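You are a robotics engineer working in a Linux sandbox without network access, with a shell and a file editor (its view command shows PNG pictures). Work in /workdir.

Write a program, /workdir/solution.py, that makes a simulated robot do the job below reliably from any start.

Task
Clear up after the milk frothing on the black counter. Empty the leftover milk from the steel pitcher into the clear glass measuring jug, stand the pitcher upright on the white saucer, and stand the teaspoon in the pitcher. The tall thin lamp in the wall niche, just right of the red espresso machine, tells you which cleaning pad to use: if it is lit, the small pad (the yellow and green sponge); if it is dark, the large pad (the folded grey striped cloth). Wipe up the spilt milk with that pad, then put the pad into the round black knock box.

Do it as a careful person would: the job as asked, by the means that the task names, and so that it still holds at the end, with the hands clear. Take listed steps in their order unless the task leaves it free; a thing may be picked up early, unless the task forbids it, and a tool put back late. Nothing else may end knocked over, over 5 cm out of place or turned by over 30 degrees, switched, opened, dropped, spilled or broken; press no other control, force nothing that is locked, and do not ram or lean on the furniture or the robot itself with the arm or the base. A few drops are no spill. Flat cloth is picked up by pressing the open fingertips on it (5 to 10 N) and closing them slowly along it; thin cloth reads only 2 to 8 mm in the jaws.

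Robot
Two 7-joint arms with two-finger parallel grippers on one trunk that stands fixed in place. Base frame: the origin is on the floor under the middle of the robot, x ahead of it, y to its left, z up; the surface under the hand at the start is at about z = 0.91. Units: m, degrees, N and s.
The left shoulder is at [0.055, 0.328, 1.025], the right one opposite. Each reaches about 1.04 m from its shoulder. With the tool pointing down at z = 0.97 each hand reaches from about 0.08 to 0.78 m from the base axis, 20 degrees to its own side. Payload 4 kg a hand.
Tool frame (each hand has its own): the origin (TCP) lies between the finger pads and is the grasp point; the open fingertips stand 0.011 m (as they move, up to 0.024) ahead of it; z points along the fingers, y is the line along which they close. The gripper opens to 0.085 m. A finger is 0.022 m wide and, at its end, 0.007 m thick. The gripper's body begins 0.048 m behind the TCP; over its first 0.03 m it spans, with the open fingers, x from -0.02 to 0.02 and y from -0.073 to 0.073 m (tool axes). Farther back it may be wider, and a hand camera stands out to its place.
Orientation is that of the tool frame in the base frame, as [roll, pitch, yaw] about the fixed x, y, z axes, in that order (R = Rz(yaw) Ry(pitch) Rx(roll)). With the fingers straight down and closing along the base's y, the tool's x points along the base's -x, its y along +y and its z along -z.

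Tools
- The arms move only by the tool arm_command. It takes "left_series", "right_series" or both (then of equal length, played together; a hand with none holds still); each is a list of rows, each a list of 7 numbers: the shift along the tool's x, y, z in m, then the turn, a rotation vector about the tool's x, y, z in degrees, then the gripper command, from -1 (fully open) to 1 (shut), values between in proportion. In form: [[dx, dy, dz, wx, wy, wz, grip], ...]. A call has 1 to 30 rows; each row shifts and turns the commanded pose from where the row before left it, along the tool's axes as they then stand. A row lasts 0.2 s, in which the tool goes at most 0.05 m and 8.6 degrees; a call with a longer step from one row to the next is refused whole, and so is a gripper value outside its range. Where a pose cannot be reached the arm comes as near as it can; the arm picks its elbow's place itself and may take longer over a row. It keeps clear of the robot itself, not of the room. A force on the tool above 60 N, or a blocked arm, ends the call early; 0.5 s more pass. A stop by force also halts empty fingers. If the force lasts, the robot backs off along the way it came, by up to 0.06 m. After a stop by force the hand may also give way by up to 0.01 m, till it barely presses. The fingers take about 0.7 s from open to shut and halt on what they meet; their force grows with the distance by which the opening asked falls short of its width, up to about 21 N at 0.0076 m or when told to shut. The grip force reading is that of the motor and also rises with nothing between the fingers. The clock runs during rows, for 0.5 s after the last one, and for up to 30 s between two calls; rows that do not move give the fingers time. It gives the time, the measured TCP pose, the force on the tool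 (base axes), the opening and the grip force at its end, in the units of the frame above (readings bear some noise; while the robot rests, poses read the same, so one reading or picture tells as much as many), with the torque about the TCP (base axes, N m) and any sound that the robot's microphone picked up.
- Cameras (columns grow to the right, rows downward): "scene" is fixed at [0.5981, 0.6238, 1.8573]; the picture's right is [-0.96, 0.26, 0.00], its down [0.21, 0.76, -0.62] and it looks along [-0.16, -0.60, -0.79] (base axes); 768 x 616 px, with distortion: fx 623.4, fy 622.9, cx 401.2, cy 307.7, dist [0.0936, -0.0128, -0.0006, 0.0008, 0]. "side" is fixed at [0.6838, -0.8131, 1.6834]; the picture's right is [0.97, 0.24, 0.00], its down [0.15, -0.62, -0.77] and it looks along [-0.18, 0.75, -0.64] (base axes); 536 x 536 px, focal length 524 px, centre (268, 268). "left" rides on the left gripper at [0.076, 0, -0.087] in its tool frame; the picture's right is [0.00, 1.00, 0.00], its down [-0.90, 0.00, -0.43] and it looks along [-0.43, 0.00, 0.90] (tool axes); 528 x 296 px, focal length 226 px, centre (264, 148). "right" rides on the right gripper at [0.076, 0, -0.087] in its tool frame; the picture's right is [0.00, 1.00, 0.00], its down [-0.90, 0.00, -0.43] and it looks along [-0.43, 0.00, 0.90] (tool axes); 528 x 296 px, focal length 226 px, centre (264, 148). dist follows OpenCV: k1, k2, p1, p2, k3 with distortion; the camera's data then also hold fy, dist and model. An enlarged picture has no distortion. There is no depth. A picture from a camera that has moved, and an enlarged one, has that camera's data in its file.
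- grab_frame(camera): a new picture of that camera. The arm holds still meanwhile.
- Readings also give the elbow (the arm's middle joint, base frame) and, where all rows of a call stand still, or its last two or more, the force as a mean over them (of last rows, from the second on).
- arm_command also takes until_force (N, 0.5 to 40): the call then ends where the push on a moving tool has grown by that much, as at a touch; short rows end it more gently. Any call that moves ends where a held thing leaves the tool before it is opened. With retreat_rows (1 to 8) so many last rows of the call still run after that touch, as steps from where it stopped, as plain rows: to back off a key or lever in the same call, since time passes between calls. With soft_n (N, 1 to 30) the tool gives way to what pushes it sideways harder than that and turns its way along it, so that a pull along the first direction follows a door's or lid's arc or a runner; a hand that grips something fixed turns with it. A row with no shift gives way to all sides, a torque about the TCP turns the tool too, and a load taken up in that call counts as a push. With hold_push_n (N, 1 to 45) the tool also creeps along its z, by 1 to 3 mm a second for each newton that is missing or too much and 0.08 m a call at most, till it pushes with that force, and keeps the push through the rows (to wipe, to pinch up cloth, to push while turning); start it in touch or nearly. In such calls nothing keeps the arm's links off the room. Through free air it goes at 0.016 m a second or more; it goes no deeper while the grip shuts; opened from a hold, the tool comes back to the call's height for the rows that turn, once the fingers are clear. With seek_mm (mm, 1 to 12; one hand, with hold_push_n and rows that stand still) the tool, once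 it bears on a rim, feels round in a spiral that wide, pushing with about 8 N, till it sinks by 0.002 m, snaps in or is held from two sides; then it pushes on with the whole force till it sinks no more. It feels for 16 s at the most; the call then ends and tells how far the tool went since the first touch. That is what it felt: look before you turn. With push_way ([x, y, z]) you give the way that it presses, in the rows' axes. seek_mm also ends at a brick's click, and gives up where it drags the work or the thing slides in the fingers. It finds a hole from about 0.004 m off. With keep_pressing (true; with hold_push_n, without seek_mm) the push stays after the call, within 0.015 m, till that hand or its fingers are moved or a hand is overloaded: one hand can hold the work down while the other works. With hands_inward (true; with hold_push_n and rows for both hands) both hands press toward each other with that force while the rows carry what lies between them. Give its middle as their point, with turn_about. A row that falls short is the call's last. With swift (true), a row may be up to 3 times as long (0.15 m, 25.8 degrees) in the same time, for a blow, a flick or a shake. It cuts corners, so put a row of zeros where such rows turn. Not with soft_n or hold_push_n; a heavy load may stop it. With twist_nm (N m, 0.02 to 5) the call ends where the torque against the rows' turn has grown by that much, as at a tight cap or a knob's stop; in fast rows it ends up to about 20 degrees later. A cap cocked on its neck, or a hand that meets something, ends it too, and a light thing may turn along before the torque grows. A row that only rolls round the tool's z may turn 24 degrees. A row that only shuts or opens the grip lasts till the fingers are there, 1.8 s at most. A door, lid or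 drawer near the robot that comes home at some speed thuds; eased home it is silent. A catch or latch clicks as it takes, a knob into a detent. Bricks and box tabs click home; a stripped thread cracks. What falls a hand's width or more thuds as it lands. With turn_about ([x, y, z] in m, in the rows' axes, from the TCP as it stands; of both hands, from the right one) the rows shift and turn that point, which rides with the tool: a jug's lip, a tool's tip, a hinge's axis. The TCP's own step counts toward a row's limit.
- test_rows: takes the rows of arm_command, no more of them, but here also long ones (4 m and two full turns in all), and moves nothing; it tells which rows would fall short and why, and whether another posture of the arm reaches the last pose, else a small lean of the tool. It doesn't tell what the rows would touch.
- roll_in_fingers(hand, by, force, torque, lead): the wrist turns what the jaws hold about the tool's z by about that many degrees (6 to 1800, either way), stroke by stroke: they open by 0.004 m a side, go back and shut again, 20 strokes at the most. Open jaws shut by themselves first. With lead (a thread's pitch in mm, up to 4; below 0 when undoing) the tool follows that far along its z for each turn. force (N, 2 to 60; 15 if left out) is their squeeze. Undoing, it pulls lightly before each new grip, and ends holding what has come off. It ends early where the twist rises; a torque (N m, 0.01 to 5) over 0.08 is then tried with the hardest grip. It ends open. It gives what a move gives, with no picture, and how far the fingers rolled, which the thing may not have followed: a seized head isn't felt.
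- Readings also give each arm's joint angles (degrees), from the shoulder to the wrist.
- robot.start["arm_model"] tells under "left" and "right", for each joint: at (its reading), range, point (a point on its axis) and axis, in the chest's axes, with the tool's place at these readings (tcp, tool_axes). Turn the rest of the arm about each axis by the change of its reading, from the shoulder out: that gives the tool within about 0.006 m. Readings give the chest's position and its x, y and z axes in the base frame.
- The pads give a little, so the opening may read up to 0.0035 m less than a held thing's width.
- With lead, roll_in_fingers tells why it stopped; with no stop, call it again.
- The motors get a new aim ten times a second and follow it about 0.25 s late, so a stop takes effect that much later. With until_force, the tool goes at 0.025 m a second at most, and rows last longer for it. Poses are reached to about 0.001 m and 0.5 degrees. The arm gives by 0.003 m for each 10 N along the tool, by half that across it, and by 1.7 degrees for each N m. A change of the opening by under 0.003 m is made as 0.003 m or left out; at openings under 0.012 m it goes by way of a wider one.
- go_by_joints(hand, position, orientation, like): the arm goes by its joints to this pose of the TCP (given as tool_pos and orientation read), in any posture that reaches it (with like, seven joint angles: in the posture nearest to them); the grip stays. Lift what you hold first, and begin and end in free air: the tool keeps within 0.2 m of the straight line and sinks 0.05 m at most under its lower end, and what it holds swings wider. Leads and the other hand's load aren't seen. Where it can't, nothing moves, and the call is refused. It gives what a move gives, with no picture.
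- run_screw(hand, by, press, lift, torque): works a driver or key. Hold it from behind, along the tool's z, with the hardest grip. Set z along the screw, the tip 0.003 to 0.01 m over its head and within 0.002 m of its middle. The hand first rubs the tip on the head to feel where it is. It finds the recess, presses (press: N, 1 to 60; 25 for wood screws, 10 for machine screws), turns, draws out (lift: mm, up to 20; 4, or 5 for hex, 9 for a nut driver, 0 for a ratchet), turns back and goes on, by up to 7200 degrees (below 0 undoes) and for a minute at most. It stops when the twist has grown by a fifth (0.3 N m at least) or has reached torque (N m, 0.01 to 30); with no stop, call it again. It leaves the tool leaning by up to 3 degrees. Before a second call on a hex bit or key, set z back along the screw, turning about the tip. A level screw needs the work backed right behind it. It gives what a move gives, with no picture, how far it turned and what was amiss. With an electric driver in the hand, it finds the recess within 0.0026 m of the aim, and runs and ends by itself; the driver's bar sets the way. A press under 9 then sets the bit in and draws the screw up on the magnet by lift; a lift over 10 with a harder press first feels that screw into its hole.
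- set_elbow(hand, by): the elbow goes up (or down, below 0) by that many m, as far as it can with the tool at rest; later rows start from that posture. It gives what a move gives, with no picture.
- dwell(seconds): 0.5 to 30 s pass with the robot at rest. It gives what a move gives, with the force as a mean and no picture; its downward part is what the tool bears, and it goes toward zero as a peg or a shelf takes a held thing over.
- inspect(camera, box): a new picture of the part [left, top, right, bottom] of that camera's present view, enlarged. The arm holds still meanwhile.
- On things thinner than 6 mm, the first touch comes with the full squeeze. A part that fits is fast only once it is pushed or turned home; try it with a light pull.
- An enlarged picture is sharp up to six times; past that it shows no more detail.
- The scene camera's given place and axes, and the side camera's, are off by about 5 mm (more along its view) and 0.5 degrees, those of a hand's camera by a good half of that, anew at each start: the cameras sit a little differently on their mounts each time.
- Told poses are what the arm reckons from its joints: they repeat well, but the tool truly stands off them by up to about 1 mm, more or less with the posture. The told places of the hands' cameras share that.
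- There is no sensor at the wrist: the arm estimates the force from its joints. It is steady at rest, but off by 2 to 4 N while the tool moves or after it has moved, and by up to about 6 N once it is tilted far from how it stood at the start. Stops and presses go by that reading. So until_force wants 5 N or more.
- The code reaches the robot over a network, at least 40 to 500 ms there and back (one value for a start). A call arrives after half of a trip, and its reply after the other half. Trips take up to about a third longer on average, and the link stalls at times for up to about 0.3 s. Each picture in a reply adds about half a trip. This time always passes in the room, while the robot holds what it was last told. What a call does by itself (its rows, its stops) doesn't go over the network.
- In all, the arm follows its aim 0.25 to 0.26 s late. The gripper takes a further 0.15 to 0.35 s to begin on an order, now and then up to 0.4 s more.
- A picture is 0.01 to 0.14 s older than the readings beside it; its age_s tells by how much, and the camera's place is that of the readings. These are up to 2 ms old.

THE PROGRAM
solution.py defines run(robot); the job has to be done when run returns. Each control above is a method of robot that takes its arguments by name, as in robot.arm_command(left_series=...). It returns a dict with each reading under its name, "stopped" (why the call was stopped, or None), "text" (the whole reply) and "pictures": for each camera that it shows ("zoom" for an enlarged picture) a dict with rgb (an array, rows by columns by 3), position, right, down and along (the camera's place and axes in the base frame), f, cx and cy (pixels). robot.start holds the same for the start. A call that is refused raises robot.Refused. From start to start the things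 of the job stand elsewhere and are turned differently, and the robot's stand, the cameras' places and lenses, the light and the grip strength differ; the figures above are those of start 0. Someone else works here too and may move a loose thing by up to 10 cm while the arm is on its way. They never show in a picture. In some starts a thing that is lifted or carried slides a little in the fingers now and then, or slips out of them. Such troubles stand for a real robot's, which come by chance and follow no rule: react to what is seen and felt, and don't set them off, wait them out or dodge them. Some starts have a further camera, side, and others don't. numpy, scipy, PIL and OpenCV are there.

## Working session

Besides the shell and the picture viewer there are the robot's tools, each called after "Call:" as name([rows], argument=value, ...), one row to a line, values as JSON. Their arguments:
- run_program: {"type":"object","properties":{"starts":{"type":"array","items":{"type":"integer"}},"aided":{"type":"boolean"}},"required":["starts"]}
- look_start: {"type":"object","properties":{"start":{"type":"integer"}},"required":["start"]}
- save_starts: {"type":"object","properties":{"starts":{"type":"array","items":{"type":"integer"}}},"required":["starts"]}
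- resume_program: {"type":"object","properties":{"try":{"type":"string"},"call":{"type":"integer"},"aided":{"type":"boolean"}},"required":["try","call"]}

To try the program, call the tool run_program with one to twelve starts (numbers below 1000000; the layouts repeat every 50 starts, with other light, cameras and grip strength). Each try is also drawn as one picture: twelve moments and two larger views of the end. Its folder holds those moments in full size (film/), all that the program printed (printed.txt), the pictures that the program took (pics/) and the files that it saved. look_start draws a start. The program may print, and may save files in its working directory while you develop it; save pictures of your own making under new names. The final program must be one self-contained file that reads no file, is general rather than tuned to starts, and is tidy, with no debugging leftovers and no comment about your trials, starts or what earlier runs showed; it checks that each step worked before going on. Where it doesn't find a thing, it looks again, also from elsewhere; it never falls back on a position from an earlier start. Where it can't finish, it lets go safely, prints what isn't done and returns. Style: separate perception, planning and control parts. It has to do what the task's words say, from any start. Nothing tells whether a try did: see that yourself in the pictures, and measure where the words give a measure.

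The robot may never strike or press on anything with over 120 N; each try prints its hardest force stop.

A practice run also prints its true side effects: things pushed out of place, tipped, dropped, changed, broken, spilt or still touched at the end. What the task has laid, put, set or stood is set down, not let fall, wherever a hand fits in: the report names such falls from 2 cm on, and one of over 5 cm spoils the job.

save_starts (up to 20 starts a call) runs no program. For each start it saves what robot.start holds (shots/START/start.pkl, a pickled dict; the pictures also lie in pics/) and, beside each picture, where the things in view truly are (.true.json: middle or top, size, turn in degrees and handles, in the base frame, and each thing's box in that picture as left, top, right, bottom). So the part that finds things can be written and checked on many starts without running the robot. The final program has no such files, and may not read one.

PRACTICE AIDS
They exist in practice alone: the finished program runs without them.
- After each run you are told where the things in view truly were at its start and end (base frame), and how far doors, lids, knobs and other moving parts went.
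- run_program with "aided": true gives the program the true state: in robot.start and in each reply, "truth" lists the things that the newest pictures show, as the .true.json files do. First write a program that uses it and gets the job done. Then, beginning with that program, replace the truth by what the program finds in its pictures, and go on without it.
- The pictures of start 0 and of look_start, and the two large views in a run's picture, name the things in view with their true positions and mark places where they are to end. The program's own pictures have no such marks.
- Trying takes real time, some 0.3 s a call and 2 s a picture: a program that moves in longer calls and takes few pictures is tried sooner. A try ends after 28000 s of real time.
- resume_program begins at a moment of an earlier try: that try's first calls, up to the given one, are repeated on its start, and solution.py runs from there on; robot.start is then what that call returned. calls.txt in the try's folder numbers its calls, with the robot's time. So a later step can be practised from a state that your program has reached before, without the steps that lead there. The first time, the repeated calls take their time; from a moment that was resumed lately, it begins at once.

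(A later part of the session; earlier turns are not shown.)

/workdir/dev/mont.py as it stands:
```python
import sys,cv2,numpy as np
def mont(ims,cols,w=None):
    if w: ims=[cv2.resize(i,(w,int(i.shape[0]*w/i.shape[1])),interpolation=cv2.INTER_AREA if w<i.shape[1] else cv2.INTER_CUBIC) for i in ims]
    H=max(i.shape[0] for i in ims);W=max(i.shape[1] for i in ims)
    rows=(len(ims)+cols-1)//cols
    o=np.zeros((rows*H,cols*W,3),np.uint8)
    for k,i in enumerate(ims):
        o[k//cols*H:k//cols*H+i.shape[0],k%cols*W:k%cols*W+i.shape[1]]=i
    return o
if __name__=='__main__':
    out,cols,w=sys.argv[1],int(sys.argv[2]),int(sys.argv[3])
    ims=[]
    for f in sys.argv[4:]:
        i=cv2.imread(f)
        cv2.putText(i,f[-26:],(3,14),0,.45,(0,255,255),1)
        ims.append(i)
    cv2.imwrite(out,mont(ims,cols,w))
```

Call:
resume_program(try="012_start0", call=13, aided=true)

```text
start 0: the program ran to its end; ended at 63 s after 10 calls; force stops 0; side effects: none; picture: runs/014_start0/film.png
truly, at the start (base frame, m): milk pitcher middle [0.562, -0.339, 0.958], turned 111.0 degrees; measuring jug middle [0.663, -0.036, 0.966], turned -159.0 degrees; saucer middle [0.719, -0.305, 0.919], turned 79.0 degrees; teaspoon middle [0.394, -0.049, 0.917], turned -13.0 degrees; sponge middle [0.404, 0.218, 0.926]; knock box middle [0.739, 0.255, 0.97], turned 113.0 degrees; bar cloth middle [0.479, 0.481, 0.913], its own corners [[0.427, 0.525, 0.911], [0.425, 0.519, 0.913], [0.426, 0.518, 0.914], [0.429, 0.522, 0.917]], 28% lying open
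truly, at the end (base frame, m): milk pitcher middle [0.562, -0.339, 0.958], turned 111.0 degrees; measuring jug middle [0.663, -0.036, 0.966], turned -159.0 degrees; saucer middle [0.719, -0.305, 0.919], turned 79.0 degrees; teaspoon middle [0.394, -0.049, 0.917], turned -13.0 degrees; sponge middle [0.671, 0.235, 1.074]; knock box middle [0.72, 0.269, 0.97], turned 110.0 degrees; tamper middle [0.954, 0.383, 0.958], turned -90.0 degrees; tasting glass middle [0.958, 0.228, 0.94], turned -90.0 degrees; right steam arm middle [0.764, 0.633, 1.205], turned to 0.0 degrees (shut 0.0, open 100.0); bar cloth middle [0.479, 0.481, 0.913], its own corners [[0.427, 0.525, 0.911], [0.425, 0.519, 0.913], [0.426, 0.518, 0.914], [0.429, 0.522, 0.917]], 28% lying open; tamper middle [0.922, 0.035, 0.956], turned -90.0 degrees
truly, parts that move: right steam arm turns from 0 (shut) to 100 (open) degrees: 0 at the start, 0 to 0 on the way, 0 at the end
resume keys ['stopped', 'text', 'time', 'chest position', 'chest axes', 'truth', 'pictures', 'arm_model'] []
plan 0.4257860908890042 (113.0, 1, -15) [array([ -8.,  29.,   0.,  61., -27.,  69., -96.])]
{'name': 'sponge', 'centre': [0.712, 0.274, 1.086], 'corners': [[0.728, 0.236, 1.114], [0.737, 0.317, 1.063], [0.681, 0.301, 1.05], [0.699, 0.234, 1.114]], 'top_z': 1.132}
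False
 t 57.9 left [0.7151, 0.2886, 1.0671] F [1.0, 1.5, 5.1] open 0.0056 3.6  
{'name': 'sponge', 'centre': [0.712, 0.278, 1.027], 'corners': [[0.745, 0.248, 1.051], [0.726, 0.324, 1.0], [0.673, 0.3, 1.018], [0.708, 0.233, 1.052]], 'top_z': 1.066}
 t 60.4 left [0.7159, 0.2891, 1.0685] F [1.2, 1.1, 4.4] open 0.0707 0.1  
 t 62.3 left [0.6982, 0.2795, 1.127] F [0.2, 1.2, 0.0] open 0.0707 0.0  
{'name': 'sponge', 'centre': [0.67, 0.235, 1.075], 'corners': [[0.705, 0.241, 1.043], [0.657, 0.281, 1.047], [0.636, 0.234, 1.097], [0.684, 0.19, 1.104]], 'top_z': 1.123}
```

```bash
cd /workdir; R=$(ls -d runs/* | tail -1); python3 dev/mont.py dev/m.png 3 500 $(ls $R/pics/*zoom.png | tail -3) $(ls $R/pics/*left.png | tail -2)
```

```text
(no output)
```

View /workdir/dev/m.png

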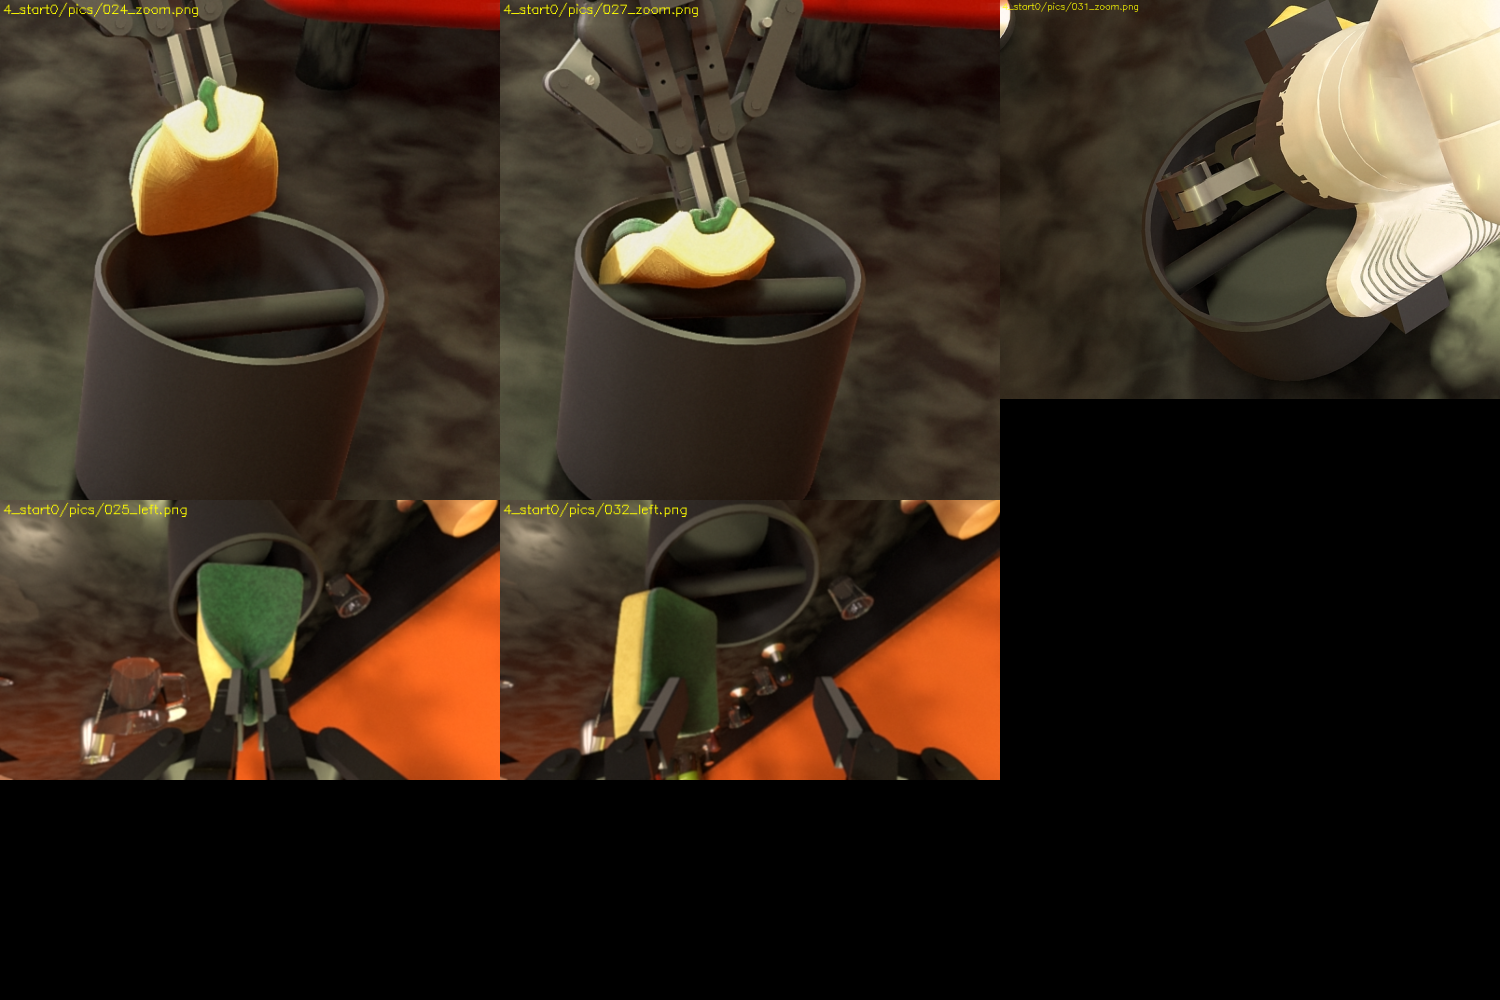

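```bash
cd /workdir; ls -la . src dev; wc -l src/*.py dev/*.py
```

```text
.:
total 64
drwxr-xr-x  8 agent agent  4096 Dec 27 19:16 .
drwxr-xr-x 22 root  root   4096 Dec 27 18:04 ..
drwxr-xr-x  2 agent agent  4096 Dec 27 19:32 dev
drwxr-xr-x  2 agent agent  4096 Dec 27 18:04 pics
drwxr-xr-x 14 agent agent  4096 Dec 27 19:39 runs
drwxr-xr-x 42 agent agent  4096 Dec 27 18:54 shots
-rw-r--r--  1 agent agent 25938 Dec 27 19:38 solution.py
drwxr-xr-x  2 agent agent  4096 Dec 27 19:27 src
drwxr-xr-x  3 agent agent  4096 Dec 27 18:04 start0

dev:
total 1180
drwxr-xr-x 2 agent agent    4096 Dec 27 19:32 .
drwxr-xr-x 8 agent agent    4096 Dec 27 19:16 ..
-rw-r--r-- 1 agent agent    1929 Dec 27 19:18 e1.py
-rw-r--r-- 1 agent agent    1186 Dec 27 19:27 e2.py
-rw-r--r-- 1 agent agent     845 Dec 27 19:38 e3.py
-rwxr-xr-x 1 agent agent     152 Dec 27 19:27 exp.sh
-rw-r--r-- 1 agent agent     333 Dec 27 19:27 exp_head.py
-rw-r--r-- 1 agent agent    2620 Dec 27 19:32 exp_lib.py
-rw-r--r-- 1 agent agent    1673 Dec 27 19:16 fake.py
-rw-r--r-- 1 agent agent    1207 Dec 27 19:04 kin.py
-rw-r--r-- 1 agent agent    3148 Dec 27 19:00 lib0.py
-rw-r--r-- 1 agent agent 1151358 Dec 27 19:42 m.png
-rw-r--r-- 1 agent agent     721 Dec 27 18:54 mont.py
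-rw-r--r-- 1 agent agent    1553 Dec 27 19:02 u.py

src:
total 40
drwxr-xr-x 2 agent agent 4096 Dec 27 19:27 .
drwxr-xr-x 8 agent agent 4096 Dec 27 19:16 ..
-rw-r--r-- 1 agent agent 2720 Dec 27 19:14 10_geometry.py
-rw-r--r-- 1 agent agent 8238 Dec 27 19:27 40_kinematics.py
-rw-r--r-- 1 agent agent 6924 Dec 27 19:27 45_planner.py
-rw-r--r-- 1 agent agent 4258 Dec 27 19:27 60_control.py
   73 src/10_geometry.py
  162 src/40_kinematics.py
  139 src/45_planner.py
  105 src/60_control.py
   33 dev/e1.py
   20 dev/e2.py
   16 dev/e3.py
    7 dev/exp_head.py
   37 dev/exp_lib.py
   31 dev/fake.py
   28 dev/kin.py
   65 dev/lib0.py
   17 dev/mont.py
   31 dev/u.py
  764 total
```

```bash
cd /workdir; cat dev/exp_head.py src/10_geometry.py src/40_kinematics.py
```

```text
import functools, itertools, pickle
from dataclasses import dataclass, field, replace
import cv2, numpy as np
from scipy.spatial.transform import Rotation
from scipy import ndimage, optimize
JOINT_MARGIN=5; FULL_OPENING=.085; TOP=.91; WRIST_SPAN=(.26,.728); GOOD_ENOUGH=.6; MAX_ROWS=30
BRISK=(.045,8); GENTLE=(.02,4); CREEP=(.004,2)
# ---------------------------------------------------------------- geometry

def shift(x=0.0, y=0.0, z=0.0):
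    pose = np.eye(4)
    pose[:3, 3] = x, y, z
    return pose


def turn(axis, degrees):
    pose = np.eye(4)
    pose[:3, :3] = Rotation.from_euler(axis, degrees, degrees=True).as_matrix()
    return pose


def placed(pose, points):
    """Points given in the pose's own axes, in the axes that the pose is given in."""
    return np.asarray(points, float) @ pose[:3, :3].T + pose[:3, 3]


def unit(heading):
    return np.array([np.cos(np.radians(heading)), np.sin(np.radians(heading))])


def heading_of(vector):
    return float(np.degrees(np.arctan2(vector[1], vector[0])))


def wrapped(degrees):
    return (degrees + 180.0) % 360.0 - 180.0


def distance(a, b):
    return float(np.hypot(a[0] - b[0], a[1] - b[1]))


def tool_pose(point, heading, descent, camera_ahead=True):
    """The fingers point along `heading`, `descent` degrees below level, and close along a level line.

    The hand's camera is on the upper (far) side of the fingers, or else on the lower (near) side.
    """
    return shift(*point) @ turn("z", heading) @ turn("y", 90 + descent) @ turn("z", 180 if camera_ahead else 0)


def between(start, end, fractions):
    """Poses on the straight way from one pose to another."""
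    swing = Rotation.from_matrix(start[:3, :3].T @ end[:3, :3]).as_rotvec()
    fractions = np.asarray(fractions, float)[:, None]
    poses = np.tile(np.eye(4), (len(fractions), 1, 1))
    poses[:, :3, :3] = start[:3, :3] @ Rotation.from_rotvec(fractions * swing).as_matrix()
    poses[:, :3, 3] = start[:3, 3] + fractions * (end[:3, 3] - start[:3, 3])
    return list(poses)


def separation(start, end):
    """How far two poses are apart, in metres and in degrees."""
    cosine = (np.trace(start[:3, :3].T @ end[:3, :3]) - 1) / 2
    return np.linalg.norm(end[:3, 3] - start[:3, 3]), np.degrees(np.arccos(np.clip(cosine, -1, 1)))


def subdivided(waypoints, step, swing, eased=False):
    """Poses along the waypoints, at most `step` metres and `swing` degrees apart, without the first."""
    gaps = [separation(a, b) for a, b in zip(waypoints, waypoints[1:])]
    marks = np.cumsum([0] + [max(way / step, angle / swing, 1e-9) for way, angle in gaps])
    ramp = 2 if eased else 0
    count = max(1, int(np.ceil(marks[-1])) + ramp)
    pace = np.minimum(ramp + 1, np.minimum(np.arange(count) + 1, count - np.arange(count)))
    poses = []
    for mark in np.cumsum(pace) / pace.sum() * marks[-1]:
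        leg = min(np.searchsorted(marks, mark) - 1, len(gaps) - 1)
        poses += between(waypoints[leg], waypoints[leg + 1], [(mark - marks[leg]) / (marks[leg + 1] - marks[leg])])
    return poses


# ---------------------------------------------------------------- planning: the arms and what is in their way

class Kinematics:
    """One arm's joints, from the model that the robot gives."""

    def __init__(self, start, side):
        model, chest = start["arm_model"][side], np.array(start["chest position"])
        self.rest = np.radians(model["at"])
        self.limits = np.radians(model["range"])
        self.points = np.array(model["point"]) + chest
        self.axes = np.array(model["axis"]) / np.linalg.norm(model["axis"], axis=1)[:, None]
        self.skew = np.array([np.cross(np.eye(3), axis) for axis in self.axes])
        self.skew_squared = self.skew @ self.skew
        self.tool = shift(*(model["tcp"] + chest))
        self.tool[:3, :3] = Rotation.from_matrix(np.array(model["tool_axes"]).T).as_matrix()
        self.wrist = placed(np.linalg.inv(self.tool), self.points[5])
        self.shoulder = np.array([*self.points[0, :2], self.points[1, 2]])

    def forward(self, joints):
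        """The tool's pose, and a point and the axis of each joint."""
        change = (joints - self.rest)[:, None, None]
        turns = np.eye(3) + np.sin(change) * self.skew + (1 - np.cos(change)) * self.skew_squared
        links = np.tile(np.eye(4), (7, 1, 1))
        links[:, :3, :3] = turns
        links[:, :3, 3] = self.points - np.einsum("nij,nj->ni", turns, self.points)
        for index in range(1, 7):
            links[index] = links[index - 1] @ links[index]
        points = np.einsum("nij,nj->ni", links[:, :3, :3], self.points) + links[:, :3, 3]
        return links[6] @ self.tool, points, np.einsum("nij,nj->ni", links[:, :3, :3], self.axes)

    def reach(self, joints, goal):
        """The posture at a nearby pose, by the least joint motion, as the robot itself picks it."""
        for _ in range(8):
            pose, points, axes = self.forward(joints)
            swing = goal[:3, :3] @ pose[:3, :3].T
            error = np.r_[goal[:3, 3] - pose[:3, 3], (swing - swing.T)[[2, 0, 1], [1, 2, 0]] / 2]
            if np.abs(error).max() < 1.5e-3:
                return joints
            jacobian = np.vstack([np.cross(axes, pose[:3, 3] - points).T, axes.T])
            joints = joints + jacobian.T @ np.linalg.solve(jacobian @ jacobian.T + 1e-4 * np.eye(6), error)
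        return None

    def margin(self, joints):
        """Degrees left to the nearest end of a joint; an outstretched elbow counts as one."""
        room = np.minimum(joints - self.limits[:, 0], self.limits[:, 1] - joints)
        return float(np.degrees(min(room.min(), joints[3] - np.radians(15))))

    def follow(self, joints, poses):
        """The postures along a path, or None where the arm cannot follow it."""
        track = []
        for pose in poses:
            following = self.reach(joints, pose)
            if following is None or np.abs(following - joints).max() > 0.45:
                return None
            if self.margin(following) < min(JOINT_MARGIN, self.margin(joints) - 0.5):
                return None
            joints = following
            track.append(joints)
        return track

    def postures(self, pose, swivels=(0, -35, 35)):
        """Elbow-up postures that reach a pose."""
        wrist, found = placed(pose, self.wrist), []
        for swivel in swivels:
            joints = np.radians([0, 20, swivel, 80, 0, 0, 0])
            joints[0] = self.axes[0, 2] * np.radians(heading_of(wrist - self.shoulder))
            for _ in range(25):
                straight, points, axes = self.forward(joints)
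                error = wrist - points[5]
                if np.abs(error).max() < 2e-4:
                    break
                jacobian = np.cross(axes[[0, 1, 3]], points[5] - points[[0, 1, 3]]).T
                step = jacobian.T @ np.linalg.solve(jacobian @ jacobian.T + 1e-4 * np.eye(3), error)
                joints[[0, 1, 3]] += step / max(1, np.abs(step).max() / 0.5)
            else:
                continue
            signs = np.sign((axes[4:] @ straight[:3, :3])[[0, 1, 2], [2, 1, 2]])
            roll, bend, spin = euler_zyz(straight[:3, :3].T @ pose[:3, :3])
            for angles in ((roll, bend, spin), (roll + 180, -bend, spin + 180)):
                posture = np.r_[joints[:4], signs * np.radians(wrapped(np.array(angles)))]
                if self.margin(posture) >= JOINT_MARGIN:
                    found.append(posture)
        return found

    def swivelled(self, joints, degrees):
        """The postures by which the elbow swings aside while the tool stays, or None where it cannot."""
        pose, track, way = self.forward(joints)[0], [], None
        for _ in range(round(abs(degrees) / 5)):
            _, points, axes = self.forward(joints)
            free = np.linalg.svd(np.vstack([np.cross(axes, pose[:3, 3] - points).T, axes.T]))[2][-1]
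            way = free * np.sign(free[2] * degrees if way is None else free @ way)
            joints = self.reach(joints + way / np.abs(way).max() * np.radians(5), pose)
            if joints is None or self.margin(joints) < JOINT_MARGIN:
                return None
            track.append(joints)
        return track

    def link_balls(self, joints):
        """The upper arm and the forearm as balls (rows of x, y, z and radius), with room to spare."""
        points = self.forward(joints)[1]
        shares = np.array([0.0, 0.25, 0.5, 0.75])[:, None]
        centres = np.vstack([points[3] + shares * (points[5] - points[3]), points[3] + shares[1:3] * (points[1] - points[3])])
        return np.c_[centres, [0.075, 0.07, 0.06, 0.055, 0.065, 0.065]]


def euler_zyz(matrix):
    roll = np.arctan2(matrix[1, 2], matrix[0, 2])
    rest = Rotation.from_euler("z", -roll).as_matrix() @ matrix
    return np.degrees([roll, np.arctan2(rest[0, 2], rest[2, 2]), np.arctan2(rest[1, 0], rest[1, 1])])


def tip_reach(opening):
    """How far the fingertips stand ahead of the tool's origin."""
    return 0.024 - 0.013 * (opening / FULL_OPENING) ** 2


def hand_shape(opening):
    """The hand as balls in the tool's axes; the four of the fingertips come first."""
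    half, tip = opening / 2, tip_reach(opening)
    pairs = [(0.0, half + 0.003, tip - 0.009, 0.009), (0.0, half + 0.005, tip - 0.027, 0.012),
             (0.0, half + 0.014, tip - 0.051, 0.019), (0.0, 0.044 + 0.3 * half, -0.078, 0.020),
             (0.0, 0.018, -0.075, 0.023), (0.055, 0.026, -0.152, 0.026)]
    middle = [(0.078, 0.0, -0.100, 0.026), (-0.038, 0.0, -0.103, 0.024), (0.0, 0.0, -0.309, 0.055)]
    middle += [(0.0, 0.0, back, 0.041) for back in (-0.125, -0.165, -0.205, -0.25)]
    return np.array([(x, side * y, z, radius) for x, y, z, radius in pairs for side in (1, -1)] + middle)


def shape_at(pose, shape):
    return np.c_[placed(pose, shape[:, :3]), shape[:, 3]]


@dataclass
class Space:
    """What stands on and about the counter: upright cylinders (x, y, radius, top), boxes and balls."""
    cylinders: list
    boxes: list
    balls: np.ndarray

    def clearance(self, balls):
        centres = balls[:, None, :3]
        x, y, radius, top = np.array(self.cylinders).T
        beyond = np.stack([np.hypot(centres[..., 0] - x, centres[..., 1] - y) - radius, centres[..., 2] - top], -1)
        low, high = np.array(self.boxes).transpose(1, 0, 2)
        gaps = [signed_distance(beyond), signed_distance(np.maximum(low - centres, centres - high)),
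                np.linalg.norm(centres - self.balls[:, :3], axis=-1) - self.balls[:, 3]]
        return float((np.hstack(gaps) - balls[:, 3:]).min())

    def hand_clearance(self, poses, shape):
        """The least gap round a hand on its way; only its fingertips and its load may meet the counter."""
        balls = np.array([shape_at(pose, shape) for pose in poses])
        body = balls[:, 4:len(hand_shape(0))]
        return min(self.clearance(balls.reshape(-1, 4)), (body[..., 2] - body[..., 3]).min() - TOP)

    def link_clearance(self, kinematics, track):
        balls = np.vstack([kinematics.link_balls(joints) for joints in track])
        return min(self.clearance(balls), (balls[:, 2] - balls[:, 3]).min() - TOP)


def signed_distance(beyond):
    return np.linalg.norm(np.maximum(beyond, 0), axis=-1) + np.minimum(beyond.max(-1), 0)
```

```bash
cd /workdir; cat src/45_planner.py src/60_control.py dev/exp_lib.py dev/exp.sh
```

```text
@dataclass
class Option:
    """One way to do a step: the tool's path, how little it is liked, and what the step needs to know of it."""
    path: list
    cost: float = 0.0
    detail: object = None


@dataclass
class Plan:
    """An option that the arm can follow: `lead` brings it to the path's first pose, `end` is its last posture."""
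    option: Option
    cost: float
    lead: list
    end: np.ndarray


class Planner:
    """Chooses among options by playing them through with one arm, its hand in a given shape."""

    def __init__(self, kinematics, shape, space, open_space=None):
        self.kinematics, self.shape = kinematics, shape
        self.space = space
        self.open_space = open_space or space

    def ranked(self, options):
        """The options in which the hand is clear, with their poses and costs, the best first."""
        ranked = []
        for option in options:
            poses = option.path[:1] + (subdivided(option.path, 0.025, 7) if len(option.path) > 1 else [])
            wrists = np.array([placed(pose, self.kinematics.wrist) for pose in poses])
            spans = np.linalg.norm(wrists - self.kinematics.shoulder, axis=1)
            if WRIST_SPAN[0] < spans.min() and spans.max() < WRIST_SPAN[1]:
                gap = self.space.hand_clearance(poses, self.shape)
                if gap > 0.001:
                    ranked.append((option.cost + 2 * shortfall(gap, 0.015), option, poses))
        return sorted(ranked, key=lambda entry: entry[0])

    def strain(self, track, space):
        """How near the joints come to their ends and the links to the room; infinite where they touch it."""
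        if track is None:
            return np.inf
        gap = space.link_clearance(self.kinematics, track[::2] + track[-1:])
        margin = min(self.kinematics.margin(joints) for joints in track)
        return shortfall(gap, 0.12) + shortfall(margin, 25) if gap > 0.01 else np.inf

    def free_plans(self, joints, options):
        """Plans whose lead is a move by the joints, in about the order of their worth."""
        pending = []
        ranked = self.ranked(options)
        for index, (cost, option, poses) in enumerate(ranked):
            for posture in self.kinematics.postures(poses[0]):
                track = self.kinematics.follow(posture, poses)
                travel = 0.04 * np.abs(posture - joints).sum() + 0.15 * abs(posture[2]) + 0.1 * abs(posture[4])
                total = cost + travel + self.strain(track, self.space)
                if np.isfinite(total):
                    pending.append(Plan(option, total, [posture], track[-1]))
            pending.sort(key=lambda plan: plan.cost)
            bound = ranked[index + 1][0] + GOOD_ENOUGH if index + 1 < len(ranked) else np.inf
            while pending and pending[0].cost <= bound:
                plan = pending.pop(0)
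                route = self.route(joints, plan.lead[0])
                if route:
                    yield replace(plan, lead=[("joints", route)])

    def free_plan(self, joints, options):
        return next(self.free_plans(joints, options), None)

    def level_plan(self, joints, options):
        """The best plan whose lead keeps the load upright: a straight move, with the elbow set before and after."""
        best, here = None, self.kinematics.forward(joints)[0]
        befores = self.elbow_settings(joints)
        for cost, option, poses in self.ranked(options):
            if best and best.cost <= cost + GOOD_ENOUGH:
                break
            crossing = subdivided([here, poses[0]], 0.03, 7)
            if self.open_space.hand_clearance(crossing, self.shape) < 0.005:
                continue
            for before_cost, before in befores:
                track = self.kinematics.follow((before or [joints])[-1], crossing)
                lead_cost = before_cost + 0.5 * self.strain(track, self.open_space)
                if not np.isfinite(lead_cost):
                    continue
                for after_cost, after in self.elbow_settings(track[-1]):
                    work = self.kinematics.follow((after or track)[-1], poses)
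                    total = cost + lead_cost + after_cost + self.strain(work, self.space)
                    if total < (best.cost if best else np.inf):
                        lead = [("joints", before[::-4][::-1]), ("poses", poses[:1]), ("joints", after[::-4][::-1])]
                        best = Plan(option, total, lead, work[-1])
                break
        return best

    def elbow_settings(self, joints):
        """Ways to swing the elbow with the tool at rest, each with its cost; staying comes first."""
        settings = [(0.0, [])]
        for degrees in (20, -20, 40, -40, 60, -60):
            track = self.kinematics.swivelled(joints, degrees)
            if np.isfinite(self.strain(track, self.open_space)):
                settings.append((0.05 + 0.001 * abs(degrees), track))
        return settings

    def route(self, start, goal):
        """Postures to pass on the way from one to another, or None."""
        def gap(track):
            poses = [self.kinematics.forward(joints)[0] for joints in track]
            lowest = min((balls[:, 2] - balls[:, 3]).min() for balls in (shape_at(pose, self.shape) for pose in poses))
            return min(self.open_space.hand_clearance(poses, self.shape), lowest - TOP,
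                       self.open_space.link_clearance(self.kinematics, track))

        def clear(a, b):
            return gap(list(np.linspace(a, b, 2 + int(np.abs(b - a).max() / 0.09)))) >= wanted

        wanted = min(0.035, max(0.002, 0.8 * gap([start, goal])))
        if clear(start, goal):
            return self.hops(start, goal)
        random = np.random.default_rng(0)
        limits = self.kinematics.limits + np.radians([15, -15])
        for attempt in range(150):
            spread = np.array([0.4, 0.3, 0.3, 0.4, 0.5, 0.5, 0.5]) * (0.4 + attempt / 75)
            via = start + random.uniform(0.2, 0.8) * (goal - start) + spread * random.normal(size=7)
            via = np.clip(via - [0, 0.25, 0, 0, 0, 0, 0], limits[:, 0], limits[:, 1])
            if gap([via]) > 0.06 and clear(start, via) and clear(via, goal):
                return self.hops(start, via) + self.hops(via, goal)
        return None

    def hops(self, start, goal):
        """Cuts a move by the joints into parts in which the tool keeps near the straight line."""
        places = np.array([self.kinematics.forward(joints)[0][:3, 3] for joints in np.linspace(start, goal, 9)])
        strays = np.linalg.norm(places - np.linspace(places[0], places[-1], 9), axis=1).max()
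        if strays < 0.12 and places[:, 2].min() > min(places[0, 2], places[-1, 2]) - 0.025:
            return [goal]
        middle = (start + goal) / 2
        return self.hops(start, middle) + self.hops(middle, goal)


def shortfall(value, wanted):
    return max(0.0, 1 - value / wanted) ** 2


# ---------------------------------------------------------------- control

class Trouble(Exception):
    """A step did not go as planned."""


class Link:
    """The robot and its latest readings."""

    def __init__(self, robot):
        self.robot, self.readings = robot, robot.start

    def call(self, control, **arguments):
        try:
            reply = getattr(self.robot, control)(**arguments)
        except self.robot.Refused as refusal:
            raise Trouble(f"{control} was refused: {refusal}") from None
        if "time" in reply:
            self.readings = reply
        return reply


class Arm:
    """Moves one arm and its gripper."""

    def __init__(self, link, side):
        self.link, self.side = link, side
        self.kinematics = Kinematics(link.robot.start, side)
        self.grip = -1.0

    def reading(self, name):
        return np.array(self.link.readings[f"{self.side}_{name}"])

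    @property
    def pose(self):
        pose = shift(*self.reading("tool_pos"))
        pose[:3, :3] = Rotation.from_euler("xyz", self.reading("orientation"), degrees=True).as_matrix()
        return pose

    @property
    def joints(self):
        return np.radians(self.reading("joint angles"))

    @property
    def opening(self):
        return float(self.reading("opening"))

    def send(self, rows, **options):
        """Plays rows, as many calls as they take; gives the reason if they were stopped."""
        calls = -(-len(rows) // MAX_ROWS)
        for part in np.array_split(np.array(rows, float), calls):
            stopped = self.link.call("arm_command", **{f"{self.side}_series": part.tolist()}, **options)["stopped"]
            if stopped:
                return stopped
        return None

    def rows(self, waypoints, pace):
        poses = [self.pose] + subdivided([self.pose] + list(waypoints), *pace, eased=True)
        steps = [np.linalg.inv(a) @ b for a, b in zip(poses, poses[1:])]
        return [[*step[:3, 3], *Rotation.from_matrix(step[:3, :3]).as_rotvec(degrees=True), self.grip] for step in steps]

    def move(self, waypoints, pace=BRISK):
        """Takes the tool through the waypoints and checks that it has arrived."""
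        stopped = self.send(self.rows(waypoints, pace))
        way, angle = separation(self.pose, waypoints[-1])
        if stopped or way > 0.012 or angle > 4:
            raise Trouble(stopped or f"the {self.side} hand fell short")

    def feel(self, goal, force=6.0, pace=CREEP):
        """Goes toward a pose until the hand meets something; tells whether it did."""
        return self.send(self.rows([goal], pace), until_force=force) is not None

    def slide(self, waypoints, force, pace=GENTLE):
        """Goes along the waypoints while bearing down on the counter."""
        down = self.pose[:3, :3].T @ [0, 0, -1]
        stopped = self.send(self.rows(waypoints, pace), hold_push_n=force, push_way=down.tolist())
        if stopped:
            raise Trouble(stopped)

    def set_opening(self, opening, rows=1, **options):
        """Drives the fingers to an opening, over so many rows."""
        goal = float(np.clip(1 - 2 * opening / FULL_OPENING, -1, 1))
        steps = list(np.linspace(self.grip, goal, rows + 1)[1:]) + [goal, goal]
        self.grip = goal
        self.send([[0, 0, 0, 0, 0, 0, grip] for grip in steps], **options)

    def take_posture(self, joints):
        pose = self.kinematics.forward(joints)[0]
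        angles = Rotation.from_matrix(pose[:3, :3]).as_euler("xyz", degrees=True)
        reply = self.link.call("go_by_joints", hand=self.side, position=pose[:3, 3].tolist(),
                               orientation=angles.tolist(), like=np.degrees(joints).tolist())
        if reply["stopped"] or np.abs(self.joints - joints).max() > np.radians(20):
            raise Trouble(reply["stopped"] or f"the {self.side} arm took another posture")

    def lead_in(self, plan, pace=BRISK):
        """Brings the arm to the first pose of a plan."""
        for kind, stops in plan.lead:
            if kind == "poses":
                self.move(stops, pace)
            else:
                for joints in stops:
                    if np.abs(joints - self.joints).max() > 0.02:
                        self.take_posture(joints)


np.set_printoptions(precision=4,suppress=True,linewidth=160)
def truth(d,name):
    return [x for x in d['truth'] if x['name']==name][0]
class X:
    def __init__(s,robot):
        s.r=robot; s.link=Link(robot); s.arms={h:Arm(s.link,h) for h in('left','right')}; s.cams=robot.start['pictures']; s.T={x['name']:x for x in robot.start['truth']}
        for a in s.arms.values():
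            if a.opening<.08: a.grip=1
    def space(s,h,without=()):
        cyl=[(-.05,0,.055,2.)]
        for n,r in [('milk pitcher',.06),('measuring jug',.077),('saucer',.06),('knock box',.07)]:
            if n not in without and n in s.T: cyl.append((*s.T[n]['centre'][:2],r,s.T[n]['foot_top_z'][1]))
        o=s.arms['left' if h=='right' else 'right']
        return Space(cyl,[((.6,.56,0),(2,2,1.45)),((.88,-2,0),(2,2,1.01)),((.7,-2,1.36),(2,2,3))],np.vstack([o.kinematics.link_balls(o.joints),shape_at(o.pose,hand_shape(.085))+[0,0,0,.03]]))
    def plan(s,h,opts,without=(),opening=.085):
        a=s.arms[h]; p=Planner(a.kinematics,hand_shape(opening),s.space(h,without),s.space(h)).free_plan(a.joints,opts)
        print('plan',p.cost,p.option.detail,[np.degrees(q).round() for q in p.lead[0][1]]); a.lead_in(p); return p.option
    def park(s,h):
        y=1 if h=='left' else -1
        s.plan(h,[Option([tool_pose((.36,.42*y,1.22),15*y,65)])])
    def show(s,h,tag=''):
        L=s.link.readings; print(tag,'t',L['time'],h,L[h+'_tool_pos'],'F',L[h+'_force'],'open',L[h+'_opening'],L[h+'_grasp_force'],L['stopped'] or '',[(k,v) for k,v in L.items() if not k.startswith(('left','right','chest','time','text','truth','pict','stopped','arm_m'))] or '')
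    def zoom(s,name,P,rad,c=None):
        c=c or (s.cams[name] if name in('scene','side') else s.r.grab_frame(camera=name)['pictures'][name])
        d=np.array(P)-c['position']; z=d@c['along']; u=c['cx']+c['f']*(d@c['right'])/z; v=c['cy']+c['f']*(d@c['down'])/z
        h=c['f']*rad/z; H,W=c['rgb'].shape[:2]; w=h*W/H
        u=np.clip(u,w,W-w); v=np.clip(v,h,H-h)
        return s.r.inspect(camera=name,box=[float(u-w),float(v-h),float(u+w),float(v+h)])
def resumed(robot,n):
    import json,glob
    d=pickle.load(open(f'/workdir/shots/{n}/start.pkl','rb')); T={}
    for f in glob.glob(f'/workdir/shots/{n}/pics/*.true.json'):
        for x in json.load(open(f))['things']: T[x['name']]=x
    print('resume keys',[k for k in robot.start if not k.startswith(('left','right'))],list(robot.start.get('pictures',{})))
    now=robot.dwell(seconds=.5)
    for x in now.get('truth',[]): T[x['name']]=x
    robot.start={**d,**now,'pictures':d['pictures'],'truth':list(T.values())}
#!/bin/bash
cd /workdir; cat dev/exp_head.py src/10_geometry.py src/40_kinematics.py src/45_planner.py src/60_control.py dev/exp_lib.py - > solution.py
```

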